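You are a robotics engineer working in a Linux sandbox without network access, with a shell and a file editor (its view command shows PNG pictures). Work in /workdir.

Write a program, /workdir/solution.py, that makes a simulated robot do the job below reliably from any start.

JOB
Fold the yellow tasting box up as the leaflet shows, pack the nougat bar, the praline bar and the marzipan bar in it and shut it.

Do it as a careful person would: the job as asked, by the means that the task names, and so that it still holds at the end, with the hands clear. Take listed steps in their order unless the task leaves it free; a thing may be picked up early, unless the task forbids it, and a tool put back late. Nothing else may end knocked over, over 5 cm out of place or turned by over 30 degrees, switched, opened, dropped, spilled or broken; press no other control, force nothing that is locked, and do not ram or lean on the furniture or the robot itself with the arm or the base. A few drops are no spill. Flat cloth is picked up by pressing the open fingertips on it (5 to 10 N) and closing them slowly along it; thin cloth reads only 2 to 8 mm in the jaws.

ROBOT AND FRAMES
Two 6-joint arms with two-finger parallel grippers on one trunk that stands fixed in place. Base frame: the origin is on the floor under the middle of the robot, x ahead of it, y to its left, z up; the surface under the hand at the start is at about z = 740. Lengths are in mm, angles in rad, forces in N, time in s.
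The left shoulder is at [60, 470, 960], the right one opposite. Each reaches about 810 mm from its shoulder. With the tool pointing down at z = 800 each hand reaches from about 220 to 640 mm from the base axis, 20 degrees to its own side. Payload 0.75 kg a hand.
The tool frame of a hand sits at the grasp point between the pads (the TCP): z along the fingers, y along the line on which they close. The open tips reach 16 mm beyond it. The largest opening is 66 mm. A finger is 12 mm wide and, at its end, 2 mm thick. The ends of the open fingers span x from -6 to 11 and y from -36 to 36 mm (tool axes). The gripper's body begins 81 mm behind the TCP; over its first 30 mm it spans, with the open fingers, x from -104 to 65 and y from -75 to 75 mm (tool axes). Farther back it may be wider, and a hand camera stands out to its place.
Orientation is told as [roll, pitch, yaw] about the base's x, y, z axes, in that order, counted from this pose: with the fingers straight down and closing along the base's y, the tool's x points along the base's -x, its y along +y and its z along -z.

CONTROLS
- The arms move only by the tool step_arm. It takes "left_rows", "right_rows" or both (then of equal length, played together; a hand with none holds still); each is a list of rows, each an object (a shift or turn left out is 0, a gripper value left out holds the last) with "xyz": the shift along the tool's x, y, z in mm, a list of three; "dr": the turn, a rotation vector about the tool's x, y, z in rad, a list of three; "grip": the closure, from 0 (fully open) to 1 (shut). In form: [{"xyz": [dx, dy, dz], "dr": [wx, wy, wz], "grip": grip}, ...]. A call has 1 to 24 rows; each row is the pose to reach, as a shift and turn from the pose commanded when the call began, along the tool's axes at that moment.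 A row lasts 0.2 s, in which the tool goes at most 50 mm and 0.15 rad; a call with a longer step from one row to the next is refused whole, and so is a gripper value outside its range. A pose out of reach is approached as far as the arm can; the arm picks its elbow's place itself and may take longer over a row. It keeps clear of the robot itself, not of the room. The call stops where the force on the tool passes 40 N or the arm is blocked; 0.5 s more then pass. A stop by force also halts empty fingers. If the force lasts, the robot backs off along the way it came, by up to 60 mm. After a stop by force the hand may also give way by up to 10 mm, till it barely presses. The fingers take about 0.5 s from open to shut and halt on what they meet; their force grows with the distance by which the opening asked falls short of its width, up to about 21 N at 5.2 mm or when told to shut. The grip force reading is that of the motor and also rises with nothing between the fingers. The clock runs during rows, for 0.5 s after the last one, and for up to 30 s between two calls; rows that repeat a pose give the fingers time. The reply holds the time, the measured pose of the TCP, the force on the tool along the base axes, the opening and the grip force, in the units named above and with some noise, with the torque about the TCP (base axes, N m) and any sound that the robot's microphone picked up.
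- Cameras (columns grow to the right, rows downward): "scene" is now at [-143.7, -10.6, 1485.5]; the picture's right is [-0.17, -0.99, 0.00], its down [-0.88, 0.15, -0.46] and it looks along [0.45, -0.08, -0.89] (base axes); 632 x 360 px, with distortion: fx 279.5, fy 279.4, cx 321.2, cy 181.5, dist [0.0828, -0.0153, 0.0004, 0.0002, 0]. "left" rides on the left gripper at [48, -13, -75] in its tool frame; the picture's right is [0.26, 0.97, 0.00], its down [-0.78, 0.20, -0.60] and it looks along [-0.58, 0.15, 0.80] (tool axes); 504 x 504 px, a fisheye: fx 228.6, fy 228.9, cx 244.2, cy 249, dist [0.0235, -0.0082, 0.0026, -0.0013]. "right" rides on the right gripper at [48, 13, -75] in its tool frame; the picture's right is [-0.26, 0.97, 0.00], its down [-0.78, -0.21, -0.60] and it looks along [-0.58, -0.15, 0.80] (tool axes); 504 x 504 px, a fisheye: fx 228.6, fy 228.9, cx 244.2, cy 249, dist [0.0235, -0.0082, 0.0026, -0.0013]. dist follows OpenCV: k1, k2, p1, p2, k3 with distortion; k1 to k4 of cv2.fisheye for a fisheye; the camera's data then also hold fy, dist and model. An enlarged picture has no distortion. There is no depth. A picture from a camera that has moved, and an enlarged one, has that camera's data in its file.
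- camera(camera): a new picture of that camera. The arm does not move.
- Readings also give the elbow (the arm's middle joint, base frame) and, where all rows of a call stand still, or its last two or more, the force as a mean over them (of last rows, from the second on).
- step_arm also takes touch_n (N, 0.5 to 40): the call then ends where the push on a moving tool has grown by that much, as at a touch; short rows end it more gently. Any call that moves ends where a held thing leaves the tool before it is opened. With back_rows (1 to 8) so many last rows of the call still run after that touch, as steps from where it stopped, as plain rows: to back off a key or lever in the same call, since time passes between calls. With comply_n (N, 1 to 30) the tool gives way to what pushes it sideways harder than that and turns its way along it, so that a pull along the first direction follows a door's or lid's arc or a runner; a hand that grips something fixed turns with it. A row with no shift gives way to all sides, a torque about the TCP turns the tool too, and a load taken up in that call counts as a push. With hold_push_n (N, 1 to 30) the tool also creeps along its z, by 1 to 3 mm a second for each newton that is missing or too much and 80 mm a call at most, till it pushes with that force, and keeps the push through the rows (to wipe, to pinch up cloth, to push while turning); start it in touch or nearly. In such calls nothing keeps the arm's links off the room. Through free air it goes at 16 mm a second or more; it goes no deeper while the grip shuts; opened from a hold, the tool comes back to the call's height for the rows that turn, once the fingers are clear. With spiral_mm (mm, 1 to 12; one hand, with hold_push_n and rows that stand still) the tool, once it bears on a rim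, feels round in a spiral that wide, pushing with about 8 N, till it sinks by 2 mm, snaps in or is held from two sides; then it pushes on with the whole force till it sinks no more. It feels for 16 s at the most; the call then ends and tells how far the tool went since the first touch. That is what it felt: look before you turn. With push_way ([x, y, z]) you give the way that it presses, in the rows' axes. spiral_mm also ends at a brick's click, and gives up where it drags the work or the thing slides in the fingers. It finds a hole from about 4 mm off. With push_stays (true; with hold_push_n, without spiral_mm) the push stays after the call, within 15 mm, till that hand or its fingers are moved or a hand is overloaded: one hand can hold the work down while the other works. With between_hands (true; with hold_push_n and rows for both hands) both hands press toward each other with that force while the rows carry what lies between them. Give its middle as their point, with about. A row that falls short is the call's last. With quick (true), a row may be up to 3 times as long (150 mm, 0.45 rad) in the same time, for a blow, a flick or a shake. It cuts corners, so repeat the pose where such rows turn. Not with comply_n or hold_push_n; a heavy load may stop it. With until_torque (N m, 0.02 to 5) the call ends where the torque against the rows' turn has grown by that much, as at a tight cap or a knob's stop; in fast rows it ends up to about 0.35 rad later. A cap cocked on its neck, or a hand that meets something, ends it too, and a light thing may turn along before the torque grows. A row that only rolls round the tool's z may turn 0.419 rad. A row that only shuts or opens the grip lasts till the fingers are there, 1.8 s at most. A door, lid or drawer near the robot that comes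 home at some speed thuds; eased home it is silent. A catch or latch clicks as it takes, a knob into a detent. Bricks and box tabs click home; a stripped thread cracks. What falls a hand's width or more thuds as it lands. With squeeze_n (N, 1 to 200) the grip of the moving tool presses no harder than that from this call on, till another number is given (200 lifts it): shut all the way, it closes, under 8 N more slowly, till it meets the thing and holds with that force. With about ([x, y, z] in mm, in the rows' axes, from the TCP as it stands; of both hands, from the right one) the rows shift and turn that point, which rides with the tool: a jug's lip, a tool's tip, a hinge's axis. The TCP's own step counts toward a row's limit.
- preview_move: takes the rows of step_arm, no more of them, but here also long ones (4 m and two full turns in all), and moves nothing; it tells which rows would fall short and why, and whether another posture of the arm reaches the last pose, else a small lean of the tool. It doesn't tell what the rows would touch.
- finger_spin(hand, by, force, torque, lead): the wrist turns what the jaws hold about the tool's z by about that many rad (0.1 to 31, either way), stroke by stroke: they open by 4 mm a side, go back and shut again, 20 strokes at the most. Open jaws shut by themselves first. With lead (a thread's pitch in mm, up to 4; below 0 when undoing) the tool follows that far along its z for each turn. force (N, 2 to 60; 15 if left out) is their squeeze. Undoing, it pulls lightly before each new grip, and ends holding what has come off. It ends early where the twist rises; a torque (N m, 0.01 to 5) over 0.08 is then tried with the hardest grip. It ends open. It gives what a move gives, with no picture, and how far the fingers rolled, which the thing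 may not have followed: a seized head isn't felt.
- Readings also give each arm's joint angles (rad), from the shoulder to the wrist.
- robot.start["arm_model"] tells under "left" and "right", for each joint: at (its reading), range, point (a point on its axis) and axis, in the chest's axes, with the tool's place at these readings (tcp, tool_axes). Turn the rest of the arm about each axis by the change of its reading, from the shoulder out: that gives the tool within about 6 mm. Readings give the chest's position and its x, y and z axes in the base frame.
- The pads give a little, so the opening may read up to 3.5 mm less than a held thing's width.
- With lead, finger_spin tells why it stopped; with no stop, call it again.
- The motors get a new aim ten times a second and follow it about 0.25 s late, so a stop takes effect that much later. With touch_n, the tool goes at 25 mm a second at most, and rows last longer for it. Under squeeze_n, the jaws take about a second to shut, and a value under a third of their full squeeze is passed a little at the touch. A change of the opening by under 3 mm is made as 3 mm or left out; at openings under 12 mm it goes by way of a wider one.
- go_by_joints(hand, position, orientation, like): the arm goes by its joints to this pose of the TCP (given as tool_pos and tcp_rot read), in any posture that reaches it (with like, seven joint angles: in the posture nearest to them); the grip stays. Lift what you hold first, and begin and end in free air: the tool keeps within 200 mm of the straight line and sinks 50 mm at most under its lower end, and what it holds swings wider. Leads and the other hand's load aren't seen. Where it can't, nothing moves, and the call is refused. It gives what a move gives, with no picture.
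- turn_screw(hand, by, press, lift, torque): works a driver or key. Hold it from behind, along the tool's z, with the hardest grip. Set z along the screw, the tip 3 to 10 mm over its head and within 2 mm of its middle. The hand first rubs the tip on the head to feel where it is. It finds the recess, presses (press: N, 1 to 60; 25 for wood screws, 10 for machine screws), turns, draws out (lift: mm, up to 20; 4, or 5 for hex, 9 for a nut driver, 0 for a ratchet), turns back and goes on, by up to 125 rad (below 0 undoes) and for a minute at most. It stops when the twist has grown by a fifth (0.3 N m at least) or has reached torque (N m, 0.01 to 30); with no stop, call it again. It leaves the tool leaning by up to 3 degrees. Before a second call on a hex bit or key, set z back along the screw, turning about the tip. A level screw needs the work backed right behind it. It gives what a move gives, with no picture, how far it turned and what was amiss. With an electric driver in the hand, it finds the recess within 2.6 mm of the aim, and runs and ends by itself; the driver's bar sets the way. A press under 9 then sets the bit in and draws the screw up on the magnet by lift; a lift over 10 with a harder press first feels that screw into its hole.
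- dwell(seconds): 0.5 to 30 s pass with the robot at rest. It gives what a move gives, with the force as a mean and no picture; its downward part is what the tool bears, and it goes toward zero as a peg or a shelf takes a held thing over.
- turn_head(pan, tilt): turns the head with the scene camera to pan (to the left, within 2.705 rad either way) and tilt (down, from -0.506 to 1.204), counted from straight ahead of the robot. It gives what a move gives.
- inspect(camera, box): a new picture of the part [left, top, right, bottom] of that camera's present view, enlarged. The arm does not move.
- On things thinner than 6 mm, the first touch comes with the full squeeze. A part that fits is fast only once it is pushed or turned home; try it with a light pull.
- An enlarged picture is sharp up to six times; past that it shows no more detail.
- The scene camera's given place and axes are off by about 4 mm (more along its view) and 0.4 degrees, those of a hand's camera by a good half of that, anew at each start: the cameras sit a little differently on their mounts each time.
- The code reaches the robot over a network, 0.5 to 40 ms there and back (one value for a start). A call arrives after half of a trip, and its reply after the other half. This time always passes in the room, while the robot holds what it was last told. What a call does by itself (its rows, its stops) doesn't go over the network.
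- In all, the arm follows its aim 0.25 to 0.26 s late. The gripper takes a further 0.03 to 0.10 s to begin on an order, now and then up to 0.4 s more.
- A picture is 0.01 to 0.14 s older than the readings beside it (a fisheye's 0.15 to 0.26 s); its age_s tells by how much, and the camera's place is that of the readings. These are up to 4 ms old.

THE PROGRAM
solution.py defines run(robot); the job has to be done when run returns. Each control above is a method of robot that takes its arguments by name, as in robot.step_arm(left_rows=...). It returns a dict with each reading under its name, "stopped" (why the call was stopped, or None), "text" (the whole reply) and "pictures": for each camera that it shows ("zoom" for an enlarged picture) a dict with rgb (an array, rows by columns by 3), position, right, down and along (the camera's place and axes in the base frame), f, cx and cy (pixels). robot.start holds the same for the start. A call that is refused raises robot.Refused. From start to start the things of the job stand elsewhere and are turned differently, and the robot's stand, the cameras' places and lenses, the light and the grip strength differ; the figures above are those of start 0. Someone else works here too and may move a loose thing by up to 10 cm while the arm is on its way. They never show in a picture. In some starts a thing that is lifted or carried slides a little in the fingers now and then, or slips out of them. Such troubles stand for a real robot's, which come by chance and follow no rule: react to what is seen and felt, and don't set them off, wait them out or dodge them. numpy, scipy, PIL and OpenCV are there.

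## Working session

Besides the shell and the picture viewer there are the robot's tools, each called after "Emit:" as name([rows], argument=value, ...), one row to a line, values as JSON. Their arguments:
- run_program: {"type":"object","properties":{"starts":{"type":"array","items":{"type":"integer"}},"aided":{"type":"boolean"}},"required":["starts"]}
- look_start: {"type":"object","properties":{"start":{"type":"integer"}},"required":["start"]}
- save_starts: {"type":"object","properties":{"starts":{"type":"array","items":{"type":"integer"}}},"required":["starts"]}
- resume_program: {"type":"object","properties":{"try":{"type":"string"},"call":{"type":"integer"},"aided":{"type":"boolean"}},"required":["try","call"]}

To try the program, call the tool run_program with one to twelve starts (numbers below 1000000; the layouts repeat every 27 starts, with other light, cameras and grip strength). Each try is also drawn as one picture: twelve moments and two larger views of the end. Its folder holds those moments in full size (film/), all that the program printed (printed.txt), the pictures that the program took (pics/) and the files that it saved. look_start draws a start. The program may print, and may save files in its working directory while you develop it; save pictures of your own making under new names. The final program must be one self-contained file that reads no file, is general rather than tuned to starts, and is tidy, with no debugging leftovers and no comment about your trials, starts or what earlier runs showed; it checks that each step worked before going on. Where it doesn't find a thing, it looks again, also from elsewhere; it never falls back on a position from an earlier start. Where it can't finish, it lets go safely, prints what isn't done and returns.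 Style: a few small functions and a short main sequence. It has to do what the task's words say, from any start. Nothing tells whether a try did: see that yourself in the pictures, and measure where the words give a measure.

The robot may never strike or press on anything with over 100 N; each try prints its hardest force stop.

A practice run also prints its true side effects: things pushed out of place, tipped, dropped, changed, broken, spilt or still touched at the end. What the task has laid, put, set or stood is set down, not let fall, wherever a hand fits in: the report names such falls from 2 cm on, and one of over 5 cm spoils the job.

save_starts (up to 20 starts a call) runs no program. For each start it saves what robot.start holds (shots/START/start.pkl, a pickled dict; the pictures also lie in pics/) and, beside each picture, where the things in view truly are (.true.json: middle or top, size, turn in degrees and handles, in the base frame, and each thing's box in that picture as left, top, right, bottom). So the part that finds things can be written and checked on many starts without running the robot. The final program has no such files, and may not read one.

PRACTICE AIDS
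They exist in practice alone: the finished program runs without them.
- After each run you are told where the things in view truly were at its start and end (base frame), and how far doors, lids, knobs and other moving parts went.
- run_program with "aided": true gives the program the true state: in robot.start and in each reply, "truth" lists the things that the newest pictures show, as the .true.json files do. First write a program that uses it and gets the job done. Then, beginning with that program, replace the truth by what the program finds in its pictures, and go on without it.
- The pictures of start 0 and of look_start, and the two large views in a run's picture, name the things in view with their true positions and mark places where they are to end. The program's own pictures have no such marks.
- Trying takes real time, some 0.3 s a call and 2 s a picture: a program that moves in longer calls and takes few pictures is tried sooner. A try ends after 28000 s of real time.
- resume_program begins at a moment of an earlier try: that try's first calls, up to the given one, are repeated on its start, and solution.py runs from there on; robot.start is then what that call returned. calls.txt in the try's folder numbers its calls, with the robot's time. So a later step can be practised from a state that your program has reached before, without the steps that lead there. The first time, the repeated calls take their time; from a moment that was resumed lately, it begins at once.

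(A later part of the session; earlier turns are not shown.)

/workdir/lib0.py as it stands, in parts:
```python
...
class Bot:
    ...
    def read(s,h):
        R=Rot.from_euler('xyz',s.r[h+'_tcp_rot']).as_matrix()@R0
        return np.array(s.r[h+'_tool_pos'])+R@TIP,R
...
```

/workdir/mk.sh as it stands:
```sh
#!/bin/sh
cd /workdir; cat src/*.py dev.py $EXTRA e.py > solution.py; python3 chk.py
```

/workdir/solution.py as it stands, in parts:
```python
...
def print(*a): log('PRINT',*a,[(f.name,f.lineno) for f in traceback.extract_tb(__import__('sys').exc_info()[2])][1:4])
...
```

Emit:
run_program(starts=[0,1,2,3,5,6], aided=true)

```text
start 0: the program ran to its end; ended at 0 s after 0 calls; force stops 0; side effects: none; picture: runs/087_start0/film.png
truly, at the start (base frame, mm): yellow tasting box middle [451.0, 51.0, 741.0], turned -165.0 degrees; nougat bar middle [348.0, -268.0, 750.0], turned -109.0 degrees; yellow tasting box inside top [451.0, 49.0, 743.0], turned -165.0 degrees; praline bar middle [462.0, -299.0, 750.0], turned -160.0 degrees; marzipan bar middle [493.0, 418.0, 750.0], turned -143.0 degrees; yellow tasting box inner wall middle [418.0, 170.0, 741.0], turned to 0.0 degrees (shut 90.0, open 0.0); yellow tasting box wall top middle [424.0, 149.0, 741.0], turned to -0.0 degrees (shut 90.0, open 0.0); yellow tasting box front wall middle [429.0, 128.0, 741.0], turned to -0.0 degrees (shut 90.0, open 0.0); yellow tasting box right back ear middle [375.0, -52.0, 741.0], turned to 0.0 degrees (shut 90.0, open 0.0); yellow tasting box right lid wing middle [405.0, -125.0, 741.0], turned to 0.0 degrees (shut 90.0, open 0.0); yellow tasting box right front ear middle [333.0, 102.0, 741.0], turned to -0.0 degrees (shut 90.0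, open 0.0); yellow tasting box right side middle [354.0, 24.0, 741.0], turned to 0.0 degrees (shut 90.0, open 0.0); yellow tasting box left front ear middle [526.0, 155.0, 741.0], turned to 0.0 degrees (shut 90.0, open 0.0); yellow tasting box lid middle [492.0, -99.0, 741.0], turned to -0.0 degrees (shut 90.0, open 0.0); yellow tasting box back wall middle [472.0, -27.0, 741.0], turned to -0.0 degrees (shut 90.0, open 0.0); yellow tasting box lid flap middle [510.0, -167.0, 741.0], turned to 0.0 degrees (shut 90.0, open 0.0)
truly, at the end (base frame, mm): yellow tasting box middle [451.0, 51.0, 741.0], turned -165.0 degrees; nougat bar middle [348.0, -268.0, 750.0], turned -109.0 degrees; yellow tasting box inside top [451.0, 49.0, 743.0], turned -165.0 degrees; praline bar middle [462.0, -299.0, 750.0], turned -160.0 degrees; marzipan bar middle [493.0, 418.0, 750.0], turned -143.0 degrees; yellow tasting box inner wall middle [418.0, 170.0, 741.0], turned to 0.0 degrees (shut 90.0, open 0.0); yellow tasting box wall top middle [424.0, 149.0, 741.0], turned to -0.0 degrees (shut 90.0, open 0.0); yellow tasting box front wall middle [429.0, 128.0, 741.0], turned to -0.0 degrees (shut 90.0, open 0.0); yellow tasting box right back ear middle [375.0, -52.0, 741.0], turned to 0.0 degrees (shut 90.0, open 0.0); yellow tasting box right lid wing middle [405.0, -125.0, 741.0], turned to 0.0 degrees (shut 90.0, open 0.0); yellow tasting box right front ear middle [333.0, 102.0, 741.0], turned to -0.0 degrees (shut 90.0, open 0.0); yellow tasting box right side middle [354.0, 24.0, 741.0], turned to 0.0 degrees (shut 90.0, open 0.0); yellow tasting box left front ear middle [526.0, 155.0, 741.0], turned to 0.0 degrees (shut 90.0, open 0.0); yellow tasting box lid middle [492.0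, -99.0, 741.0], turned to -0.0 degrees (shut 90.0, open 0.0); yellow tasting box back wall middle [472.0, -27.0, 741.0], turned to -0.0 degrees (shut 90.0, open 0.0); yellow tasting box lid flap middle [510.0, -167.0, 741.0], turned to 0.0 degrees (shut 90.0, open 0.0)
truly, parts that move: yellow tasting box inner wall turns from 90 (shut) to 0 (open) degrees: 0 at the start, 0 to 0 on the way, 0 at the end; yellow tasting box wall top turns from 90 (shut) to 0 (open) degrees: -0 at the start, -0 to -0 on the way, -0 at the end; yellow tasting box front wall turns from 90 (shut) to 0 (open) degrees: -0 at the start, -0 to -0 on the way, -0 at the end; yellow tasting box right back ear turns from 90 (shut) to 0 (open) degrees: 0 at the start, 0 to 0 on the way, 0 at the end; yellow tasting box right lid wing turns from 90 (shut) to 0 (open) degrees: 0 at the start, 0 to 0 on the way, 0 at the end; yellow tasting box right front ear turns from 90 (shut) to 0 (open) degrees: -0 at the start, -0 to -0 on the way, -0 at the end; yellow tasting box right side turns from 90 (shut) to 0 (open) degrees: 0 at the start, 0 to 0 on the way, 0 at the end; yellow tasting box left front ear turns from 90 (shut) to 0 (open) degrees: 0 at the start, 0 to 0 on the way, 0 at the end

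start 1: the program ran to its end; ended at 0 s after 0 calls; force stops 0; side effects: none; picture: runs/087_start1/film.png
truly, at the start (base frame, mm): yellow tasting box middle [389.0, 81.0, 741.0], turned 157.0 degrees; nougat bar middle [358.0, -293.0, 750.0], turned 175.0 degrees; yellow tasting box inside top [389.0, 79.0, 743.0], turned 157.0 degrees; praline bar middle [468.0, -255.0, 750.0], turned -18.0 degrees; marzipan bar middle [407.0, 327.0, 750.0], turned 24.0 degrees; yellow tasting box right front ear middle [329.0, 194.0, 741.0], turned to 0.0 degrees (shut 90.0, open 0.0); yellow tasting box right side middle [297.0, 119.0, 741.0], turned to 0.0 degrees (shut 90.0, open 0.0); yellow tasting box lid flap middle [302.0, -128.0, 741.0], turned to 0.0 degrees (shut 90.0, open 0.0); yellow tasting box front wall middle [420.0, 155.0, 741.0], turned to -0.0 degrees (shut 90.0, open 0.0); yellow tasting box wall top middle [429.0, 175.0, 741.0], turned to -0.0 degrees (shut 90.0, open 0.0); yellow tasting box lid middle [329.0, -63.0, 741.0], turned to -0.0 degrees (shut 90.0, open 0.0); yellow tasting box right lid wing middle [245.0, -30.0, 741.0], turned to 0.0 degrees (shut 90.0, open 0.0); yellow tasting box inner wall middle [437.0, 195.0, 741.0], turned to 0.0 degrees (shut 90.0, open 0.0); yellow tasting box right back ear middle [266.0, 46.0, 741.0], turned to 0.0 degrees (shut 90.0, open 0.0); yellow tasting box back wall middle [358.0, 7.0, 741.0], turned to -0.0 degrees (shut 90.0, open 0.0); yellow tasting box left lid wing middle [411.0, -100.0, 741.0], turned to 0.0 degrees (shut 90.0, open 0.0)
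truly, at the end (base frame, mm): yellow tasting box middle [389.0, 81.0, 741.0], turned 157.0 degrees; nougat bar middle [358.0, -293.0, 750.0], turned 175.0 degrees; yellow tasting box inside top [389.0, 79.0, 743.0], turned 157.0 degrees; praline bar middle [468.0, -255.0, 750.0], turned -18.0 degrees; marzipan bar middle [407.0, 327.0, 750.0], turned 24.0 degrees; yellow tasting box right front ear middle [329.0, 194.0, 741.0], turned to 0.0 degrees (shut 90.0, open 0.0); yellow tasting box right side middle [297.0, 119.0, 741.0], turned to 0.0 degrees (shut 90.0, open 0.0); yellow tasting box lid flap middle [302.0, -128.0, 741.0], turned to 0.0 degrees (shut 90.0, open 0.0); yellow tasting box front wall middle [420.0, 155.0, 741.0], turned to -0.0 degrees (shut 90.0, open 0.0); yellow tasting box wall top middle [429.0, 175.0, 741.0], turned to -0.0 degrees (shut 90.0, open 0.0); yellow tasting box lid middle [329.0, -63.0, 741.0], turned to -0.0 degrees (shut 90.0, open 0.0); yellow tasting box right lid wing middle [245.0, -30.0, 741.0], turned to 0.0 degrees (shut 90.0, open 0.0); yellow tasting box inner wall middle [437.0, 195.0, 741.0], turned to 0.0 degrees (shut 90.0, open 0.0); yellow tasting box right back ear middle [266.0, 46.0, 741.0], turned to 0.0 degrees (shut 90.0, open 0.0); yellow tasting box back wall middle [358.0, 7.0, 741.0], turned to -0.0 degrees (shut 90.0, open 0.0); yellow tasting box left lid wing middle [411.0, -100.0, 741.0], turned to 0.0 degrees (shut 90.0, open 0.0)
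truly, parts that move: yellow tasting box right front ear turns from 90 (shut) to 0 (open) degrees: 0 at the start, 0 to 0 on the way, 0 at the end; yellow tasting box right side turns from 90 (shut) to 0 (open) degrees: 0 at the start, 0 to 0 on the way, 0 at the end; yellow tasting box lid flap turns from 90 (shut) to 0 (open) degrees: 0 at the start, 0 to 0 on the way, 0 at the end; yellow tasting box front wall turns from 90 (shut) to 0 (open) degrees: -0 at the start, -0 to -0 on the way, -0 at the end; yellow tasting box wall top turns from 90 (shut) to 0 (open) degrees: -0 at the start, -0 to -0 on the way, -0 at the end; yellow tasting box lid turns from 90 (shut) to 0 (open) degrees: -0 at the start, -0 to -0 on the way, -0 at the end; yellow tasting box right lid wing turns from 90 (shut) to 0 (open) degrees: 0 at the start, 0 to 0 on the way, 0 at the end; yellow tasting box inner wall turns from 90 (shut) to 0 (open) degrees: 0 at the start, 0 to 0 on the way, 0 at the end

start 2: the program ran to its end; ended at 0 s after 0 calls; force stops 0; side effects: none; picture: runs/087_start2/film.png
truly, at the start (base frame, mm): yellow tasting box middle [435.0, 21.0, 741.0], turned -26.0 degrees; nougat bar middle [412.0, -315.0, 750.0], turned -68.0 degrees; yellow tasting box inside top [436.0, 23.0, 743.0], turned -26.0 degrees; praline bar middle [576.0, -255.0, 750.0], turned 72.0 degrees; marzipan bar middle [358.0, 284.0, 750.0], turned -5.0 degrees; yellow tasting box left side middle [345.0, 65.0, 741.0], turned to 0.0 degrees (shut 90.0, open 0.0); yellow tasting box inner wall middle [381.0, -90.0, 741.0], turned to 0.0 degrees (shut 90.0, open 0.0); yellow tasting box left back ear middle [380.0, 136.0, 741.0], turned to 0.0 degrees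 (shut 90.0, open 0.0); yellow tasting box left front ear middle [310.0, -8.0, 741.0], turned to 0.0 degrees (shut 90.0, open 0.0); yellow tasting box wall top middle [391.0, -71.0, 741.0], turned to -0.0 degrees (shut 90.0, open 0.0); yellow tasting box front wall middle [400.0, -51.0, 741.0], turned to -0.0 degrees (shut 90.0, open 0.0); yellow tasting box left lid wing middle [423.0, 203.0, 741.0], turned to 0.0 degrees (shut 90.0, open 0.0); yellow tasting box right front ear middle [490.0, -95.0, 741.0], turned to -0.0 degrees (shut 90.0, open 0.0); yellow tasting box back wall middle [470.0, 94.0, 741.0], turned to -0.0 degrees (shut 90.0, open 0.0); yellow tasting box lid middle [503.0, 161.0, 741.0], turned to -0.0 degrees (shut 90.0, open 0.0); yellow tasting box right side middle [526.0, -22.0, 741.0], turned to 0.0 degrees (shut 90.0, open 0.0)
truly, at the end (base frame, mm): yellow tasting box middle [435.0, 21.0, 741.0], turned -26.0 degrees; nougat bar middle [412.0, -315.0, 750.0], turned -68.0 degrees; yellow tasting box inside top [436.0, 23.0, 743.0], turned -26.0 degrees; praline bar middle [576.0, -255.0, 750.0], turned 72.0 degrees; marzipan bar middle [358.0, 284.0, 750.0], turned -5.0 degrees; yellow tasting box left side middle [345.0, 65.0, 741.0], turned to 0.0 degrees (shut 90.0, open 0.0); yellow tasting box inner wall middle [381.0, -90.0, 741.0], turned to 0.0 degrees (shut 90.0, open 0.0); yellow tasting box left back ear middle [380.0, 136.0, 741.0], turned to 0.0 degrees (shut 90.0, open 0.0); yellow tasting box left front ear middle [310.0, -8.0, 741.0], turned to 0.0 degrees (shut 90.0, open 0.0); yellow tasting box wall top middle [391.0, -71.0, 741.0], turned to -0.0 degrees (shut 90.0, open 0.0); yellow tasting box front wall middle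 [400.0, -51.0, 741.0], turned to -0.0 degrees (shut 90.0, open 0.0); yellow tasting box left lid wing middle [423.0, 203.0, 741.0], turned to 0.0 degrees (shut 90.0, open 0.0); yellow tasting box right front ear middle [490.0, -95.0, 741.0], turned to -0.0 degrees (shut 90.0, open 0.0); yellow tasting box back wall middle [470.0, 94.0, 741.0], turned to -0.0 degrees (shut 90.0, open 0.0); yellow tasting box lid middle [503.0, 161.0, 741.0], turned to -0.0 degrees (shut 90.0, open 0.0); yellow tasting box right side middle [526.0, -22.0, 741.0], turned to 0.0 degrees (shut 90.0, open 0.0)
truly, parts that move: yellow tasting box left side turns from 90 (shut) to 0 (open) degrees: 0 at the start, 0 to 0 on the way, 0 at the end; yellow tasting box inner wall turns from 90 (shut) to 0 (open) degrees: 0 at the start, 0 to 0 on the way, 0 at the end; yellow tasting box left back ear turns from 90 (shut) to 0 (open) degrees: 0 at the start, 0 to 0 on the way, 0 at the end; yellow tasting box left front ear turns from 90 (shut) to 0 (open) degrees: 0 at the start, 0 to 0 on the way, 0 at the end; yellow tasting box wall top turns from 90 (shut) to 0 (open) degrees: -0 at the start, -0 to -0 on the way, -0 at the end; yellow tasting box front wall turns from 90 (shut) to 0 (open) degrees: -0 at the start, -0 to -0 on the way, -0 at the end; yellow tasting box left lid wing turns from 90 (shut) to 0 (open) degrees: 0 at the start, 0 to 0 on the way, 0 at the end; yellow tasting box right front ear turns from 90 (shut) to 0 (open) degrees: -0 at the start, -0 to -0 on the way, -0 at the end

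start 3: the program ran to its end; ended at 0 s after 0 calls; force stops 0; side effects: none; picture: runs/087_start3/film.png
truly, at the start (base frame, mm): yellow tasting box middle [481.0, -63.0, 741.0], turned 8.0 degrees; nougat bar middle [437.0, -302.0, 750.0], turned -175.0 degrees; yellow tasting box inside top [481.0, -62.0, 743.0], turned 8.0 degrees; praline bar middle [579.0, -334.0, 750.0], turned 95.0 degrees; marzipan bar middle [396.0, 315.0, 750.0], turned -136.0 degrees; yellow tasting box inner wall middle [499.0, -186.0, 741.0], turned to 0.0 degrees (shut 90.0, open 0.0); yellow tasting box wall top middle [496.0, -165.0, 741.0], turned to -0.0 degrees (shut 90.0, open 0.0); yellow tasting box left front ear middle [394.0, -158.0, 741.0], turned to 0.0 degrees (shut 90.0, open 0.0); yellow tasting box front wall middle [493.0, -143.0, 741.0], turned to -0.0 degrees (shut 90.0, open 0.0); yellow tasting box left lid wing middle [369.0, 80.0, 741.0], turned to 0.0 degrees (shut 90.0, open 0.0); yellow tasting box left back ear middle [371.0, 1.0, 741.0], turned to 0.0 degrees (shut 90.0, open 0.0); yellow tasting box right front ear middle [591.0, -129.0, 741.0], turned to 0.0 degrees (shut 90.0, open 0.0); yellow tasting box lid middle [459.0, 90.0, 741.0], turned to -0.0 degrees (shut 90.0, open 0.0); yellow tasting box lid flap middle [449.0, 160.0, 741.0], turned to 0.0 degrees (shut 90.0, open 0.0); yellow tasting box left side middle [382.0, -78.0, 741.0], turned to 0.0 degrees (shut 90.0, open 0.0); yellow tasting box back wall middle [470.0, 16.0, 741.0], turned to -0.0 degrees (shut 90.0, open 0.0)
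truly, at the end (base frame, mm): yellow tasting box middle [481.0, -63.0, 741.0], turned 8.0 degrees; nougat bar middle [437.0, -302.0, 750.0], turned -175.0 degrees; yellow tasting box inside top [481.0, -62.0, 743.0], turned 8.0 degrees; praline bar middle [579.0, -334.0, 750.0], turned 95.0 degrees; marzipan bar middle [396.0, 315.0, 750.0], turned -136.0 degrees; yellow tasting box inner wall middle [499.0, -186.0, 741.0], turned to 0.0 degrees (shut 90.0, open 0.0); yellow tasting box wall top middle [496.0, -165.0, 741.0], turned to -0.0 degrees (shut 90.0, open 0.0); yellow tasting box left front ear middle [394.0, -158.0, 741.0], turned to 0.0 degrees (shut 90.0, open 0.0); yellow tasting box front wall middle [493.0, -143.0, 741.0], turned to -0.0 degrees (shut 90.0, open 0.0); yellow tasting box left lid wing middle [369.0, 80.0, 741.0], turned to 0.0 degrees (shut 90.0, open 0.0); yellow tasting box left back ear middle [371.0, 1.0, 741.0], turned to 0.0 degrees (shut 90.0, open 0.0); yellow tasting box right front ear middle [591.0, -129.0, 741.0], turned to 0.0 degrees (shut 90.0, open 0.0); yellow tasting box lid middle [459.0, 90.0, 741.0], turned to -0.0 degrees (shut 90.0, open 0.0); yellow tasting box lid flap middle [449.0, 160.0, 741.0], turned to 0.0 degrees (shut 90.0, open 0.0); yellow tasting box left side middle [382.0, -78.0, 741.0], turned to 0.0 degrees (shut 90.0, open 0.0); yellow tasting box back wall middle [470.0, 16.0, 741.0], turned to -0.0 degrees (shut 90.0, open 0.0)
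truly, parts that move: yellow tasting box inner wall turns from 90 (shut) to 0 (open) degrees: 0 at the start, 0 to 0 on the way, 0 at the end; yellow tasting box wall top turns from 90 (shut) to 0 (open) degrees: -0 at the start, -0 to -0 on the way, -0 at the end; yellow tasting box left front ear turns from 90 (shut) to 0 (open) degrees: 0 at the start, 0 to 0 on the way, 0 at the end; yellow tasting box front wall turns from 90 (shut) to 0 (open) degrees: -0 at the start, -0 to -0 on the way, -0 at the end; yellow tasting box left lid wing turns from 90 (shut) to 0 (open) degrees: 0 at the start, 0 to 0 on the way, 0 at the end; yellow tasting box left back ear turns from 90 (shut) to 0 (open) degrees: 0 at the start, 0 to 0 on the way, 0 at the end; yellow tasting box right front ear turns from 90 (shut) to 0 (open) degrees: 0 at the start, 0 to 0 on the way, 0 at the end; yellow tasting box lid turns from 90 (shut) to 0 (open) degrees: -0 at the start, -0 to -0 on the way, -0 at the end

start 5: the program ran to its end; ended at 0 s after 0 calls; force stops 0; side effects: none; picture: runs/087_start5/film.png
truly, at the start (base frame, mm): yellow tasting box middle [354.0, -98.0, 741.0], turned 24.0 degrees; nougat bar middle [424.0, -410.0, 750.0], turned -77.0 degrees; yellow tasting box inside top [354.0, -97.0, 743.0], turned 24.0 degrees; praline bar middle [564.0, -250.0, 750.0], turned 142.0 degrees; marzipan bar middle [345.0, 330.0, 750.0], turned -23.0 degrees; yellow tasting box left front ear middle [296.0, -213.0, 741.0], turned to 0.0 degrees (shut 90.0, open 0.0); yellow tasting box inner wall middle [405.0, -211.0, 741.0], turned to 0.0 degrees (shut 90.0, open 0.0); yellow tasting box wall top middle [396.0, -192.0, 741.0], turned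 to -0.0 degrees (shut 90.0, open 0.0); yellow tasting box front wall middle [387.0, -172.0, 741.0], turned to -0.0 degrees (shut 90.0, open 0.0); yellow tasting box right lid wing middle [372.0, 83.0, 741.0], turned to 0.0 degrees (shut 90.0, open 0.0); yellow tasting box lid middle [291.0, 43.0, 741.0], turned to -0.0 degrees (shut 90.0, open 0.0); yellow tasting box right back ear middle [413.0, 15.0, 741.0], turned to 0.0 degrees (shut 90.0, open 0.0); yellow tasting box back wall middle [321.0, -25.0, 741.0], turned to -0.0 degrees (shut 90.0, open 0.0); yellow tasting box lid flap middle [262.0, 108.0, 741.0], turned to 0.0 degrees (shut 90.0, open 0.0); yellow tasting box left side middle [263.0, -139.0, 741.0], turned to 0.0 degrees (shut 90.0, open 0.0); yellow tasting box right side middle [446.0, -57.0, 741.0], turned to 0.0 degrees (shut 90.0, open 0.0)
truly, at the end (base frame, mm): yellow tasting box middle [354.0, -98.0, 741.0], turned 24.0 degrees; nougat bar middle [424.0, -410.0, 750.0], turned -77.0 degrees; yellow tasting box inside top [354.0, -97.0, 743.0], turned 24.0 degrees; praline bar middle [564.0, -250.0, 750.0], turned 142.0 degrees; marzipan bar middle [345.0, 330.0, 750.0], turned -23.0 degrees; yellow tasting box left front ear middle [296.0, -213.0, 741.0], turned to 0.0 degrees (shut 90.0, open 0.0); yellow tasting box inner wall middle [405.0, -211.0, 741.0], turned to 0.0 degrees (shut 90.0, open 0.0); yellow tasting box wall top middle [396.0, -192.0, 741.0], turned to -0.0 degrees (shut 90.0, open 0.0); yellow tasting box front wall middle [387.0, -172.0, 741.0], turned to -0.0 degrees (shut 90.0, open 0.0); yellow tasting box right lid wing middle [372.0, 83.0, 741.0], turned to 0.0 degrees (shut 90.0, open 0.0); yellow tasting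 box lid middle [291.0, 43.0, 741.0], turned to -0.0 degrees (shut 90.0, open 0.0); yellow tasting box right back ear middle [413.0, 15.0, 741.0], turned to 0.0 degrees (shut 90.0, open 0.0); yellow tasting box back wall middle [321.0, -25.0, 741.0], turned to -0.0 degrees (shut 90.0, open 0.0); yellow tasting box lid flap middle [262.0, 108.0, 741.0], turned to 0.0 degrees (shut 90.0, open 0.0); yellow tasting box left side middle [263.0, -139.0, 741.0], turned to 0.0 degrees (shut 90.0, open 0.0); yellow tasting box right side middle [446.0, -57.0, 741.0], turned to 0.0 degrees (shut 90.0, open 0.0)
truly, parts that move: yellow tasting box left front ear turns from 90 (shut) to 0 (open) degrees: 0 at the start, 0 to 0 on the way, 0 at the end; yellow tasting box inner wall turns from 90 (shut) to 0 (open) degrees: 0 at the start, 0 to 0 on the way, 0 at the end; yellow tasting box wall top turns from 90 (shut) to 0 (open) degrees: -0 at the start, -0 to -0 on the way, -0 at the end; yellow tasting box front wall turns from 90 (shut) to 0 (open) degrees: -0 at the start, -0 to -0 on the way, -0 at the end; yellow tasting box right lid wing turns from 90 (shut) to 0 (open) degrees: 0 at the start, 0 to 0 on the way, 0 at the end; yellow tasting box lid turns from 90 (shut) to 0 (open) degrees: -0 at the start, -0 to -0 on the way, -0 at the end; yellow tasting box right back ear turns from 90 (shut) to 0 (open) degrees: 0 at the start, 0 to 0 on the way, 0 at the end; yellow tasting box back wall turns from 90 (shut) to 0 (open) degrees: -0 at the start, -0 to -0 on the way, -0 at the end

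start 6: the program ran to its end; ended at 0 s after 0 calls; force stops 0; side effects: none; picture: runs/087_start6/film.png
truly, at the start (base frame, mm): yellow tasting box middle [438.0, -33.0, 741.0], turned 10.0 degrees; nougat bar middle [528.0, -225.0, 750.0], turned 128.0 degrees; yellow tasting box inside top [438.0, -31.0, 743.0], turned 10.0 degrees; praline bar middle [471.0, -372.0, 750.0], turned -108.0 degrees; marzipan bar middle [472.0, 383.0, 750.0], turned 103.0 degrees; yellow tasting box left back ear middle [326.0, 29.0, 741.0], turned to 0.0 degrees (shut 90.0, open 0.0); yellow tasting box left lid wing middle [322.0, 107.0, 741.0], turned to 0.0 degrees (shut 90.0, open 0.0); yellow tasting box back wall middle [424.0, 46.0, 741.0], turned to -0.0 degrees (shut 90.0, open 0.0); yellow tasting box lid middle [412.0, 120.0, 741.0], turned to -0.0 degrees (shut 90.0, open 0.0); yellow tasting box left side middle [339.0, -50.0, 741.0], turned to 0.0 degrees (shut 90.0, open 0.0); yellow tasting box lid flap middle [400.0, 190.0, 741.0], turned to 0.0 degrees (shut 90.0, open 0.0); yellow tasting box right lid wing middle [500.0, 138.0, 741.0], turned to 0.0 degrees (shut 90.0, open 0.0); yellow tasting box left front ear middle [353.0, -129.0, 741.0], turned to 0.0 degrees (shut 90.0, open 0.0); yellow tasting box right back ear middle [523.0, 63.0, 741.0], turned to 0.0 degrees (shut 90.0, open 0.0); yellow tasting box inner wall middle [459.0, -155.0, 741.0], turned to 0.0 degrees (shut 90.0, open 0.0); yellow tasting box wall top middle [455.0, -133.0, 741.0], turned to -0.0 degrees (shut 90.0, open 0.0)
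truly, at the end (base frame, mm): yellow tasting box middle [438.0, -33.0, 741.0], turned 10.0 degrees; nougat bar middle [528.0, -225.0, 750.0], turned 128.0 degrees; yellow tasting box inside top [438.0, -31.0, 743.0], turned 10.0 degrees; praline bar middle [471.0, -372.0, 750.0], turned -108.0 degrees; marzipan bar middle [472.0, 383.0, 750.0], turned 103.0 degrees; yellow tasting box left back ear middle [326.0, 29.0, 741.0], turned to 0.0 degrees (shut 90.0, open 0.0); yellow tasting box left lid wing middle [322.0, 107.0, 741.0], turned to 0.0 degrees (shut 90.0, open 0.0); yellow tasting box back wall middle [424.0, 46.0, 741.0], turned to -0.0 degrees (shut 90.0, open 0.0); yellow tasting box lid middle [412.0, 120.0, 741.0], turned to -0.0 degrees (shut 90.0, open 0.0); yellow tasting box left side middle [339.0, -50.0, 741.0], turned to 0.0 degrees (shut 90.0, open 0.0); yellow tasting box lid flap middle [400.0, 190.0, 741.0], turned to 0.0 degrees (shut 90.0, open 0.0); yellow tasting box right lid wing middle [500.0, 138.0, 741.0], turned to 0.0 degrees (shut 90.0, open 0.0); yellow tasting box left front ear middle [353.0, -129.0, 741.0], turned to 0.0 degrees (shut 90.0, open 0.0); yellow tasting box right back ear middle [523.0, 63.0, 741.0], turned to 0.0 degrees (shut 90.0, open 0.0); yellow tasting box inner wall middle [459.0, -155.0, 741.0], turned to 0.0 degrees (shut 90.0, open 0.0); yellow tasting box wall top middle [455.0, -133.0, 741.0], turned to -0.0 degrees (shut 90.0, open 0.0)
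truly, parts that move: yellow tasting box left back ear turns from 90 (shut) to 0 (open) degrees: 0 at the start, 0 to 0 on the way, 0 at the end; yellow tasting box left lid wing turns from 90 (shut) to 0 (open) degrees: 0 at the start, 0 to 0 on the way, 0 at the end; yellow tasting box back wall turns from 90 (shut) to 0 (open) degrees: -0 at the start, -0 to -0 on the way, -0 at the end; yellow tasting box lid turns from 90 (shut) to 0 (open) degrees: -0 at the start, -0 to -0 on the way, -0 at the end; yellow tasting box left side turns from 90 (shut) to 0 (open) degrees: 0 at the start, 0 to 0 on the way, 0 at the end; yellow tasting box lid flap turns from 90 (shut) to 0 (open) degrees: 0 at the start, 0 to 0 on the way, 0 at the end; yellow tasting box right lid wing turns from 90 (shut) to 0 (open) degrees: 0 at the start, 0 to 0 on the way, 0 at the end; yellow tasting box left front ear turns from 90 (shut) to 0 (open) degrees: 0 at the start, 0 to 0 on the way, 0 at the end
```

```bash
cd /workdir; python3 sm.py 087
```

```text
087_start0 
   #0 EXC #0 EXC [('experiment', 1591), ('steps', 1544), ('find_box', 1268)] NameError("name 'robot' is not defined")
087_start1 
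   #0 EXC #0 EXC [('experiment', 1591), ('steps', 1544), ('find_box', 1268)] NameError("name 'robot' is not defined")
087_start2 
   #0 EXC #0 EXC [('experiment', 1591), ('steps', 1544), ('find_box', 1268)] NameError("name 'robot' is not defined")
087_start3 
   #0 EXC #0 EXC [('experiment', 1591), ('steps', 1544), ('find_box', 1268)] NameError("name 'robot' is not defined")
087_start5 
   #0 EXC #0 EXC [('experiment', 1591), ('steps', 1544), ('find_box', 1268)] NameError("name 'robot' is not defined")
087_start6 
   #0 EXC #0 EXC [('experiment', 1591), ('steps', 1544), ('find_box', 1268)] NameError("name 'robot' is not defined")
```

```bash
cd /workdir && sed -i 's/picture = robot.start\["pictures"\]/picture = rig.robot.start["pictures"]/' src/h_main.py && cat > chk.py <<'E'
import dis,builtins,sys,ast
src=open('solution.py').read(); code=compile(src,'solution.py','exec')
top={i.argval for i in dis.get_instructions(code) if i.opname in('STORE_NAME','STORE_GLOBAL')}|set(dir(builtins)); used=set()
def walk(c):
    for i in dis.get_instructions(c):
        if i.opname in('LOAD_GLOBAL','LOAD_NAME'): used.add(i.argval)
        if i.opname=='LOAD_GLOBAL' and i.argval not in top: print('UNDEFINED',i.argval,'in',c.co_name)
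    for k in c.co_consts:
        if hasattr(k,'co_code'): walk(k)
walk(code)
if len(sys.argv)>1: print('unused',top-used-set(dir(builtins)))
E
sed -i 's/python3 -m py_compile solution.py/python3 chk.py/' mk.sh; ./mk.sh; sed -n 1,22p src/h_main.py; cat e.py; ls runs | tail -3
```

```text
# ---------------------------------------------------------------- the job

def find_box(rig):
    for arm in rig.arms:
        picture = rig.robot.start["pictures"][arm.name]
        arm.mount = find_mount(picture, inv(arm.read_pose()) @ camera_pose(picture), arm.gap())[0]
    park(*rig.arms)
    rig.play({arm: arm.swing(hand_pose([400, -140 * arm.side, 900], lean(20, 90 * arm.side), Y)) for arm in rig.arms})
    rig.feel_friction()
    park(*rig.arms)
    rig.call("turn_head", pan=0, tilt=0.9)
    rig.scene = rig.call("camera", camera="scene")["pictures"]["scene"]
    rig.box = Box(on_table(450, 0))
    search_box(scene_view(rig), rig.box)
    survey(rig)


def let_go(rig):
    """Eases off, opens the jaws that may hold something and draws the hands back along their fingers."""
    for arm in rig.arms:
def experiment(robot):
    VERB[0]=1; FAILS[0]=7; steps(Rig(robot),0,9)
087_start3
087_start5
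087_start6
```

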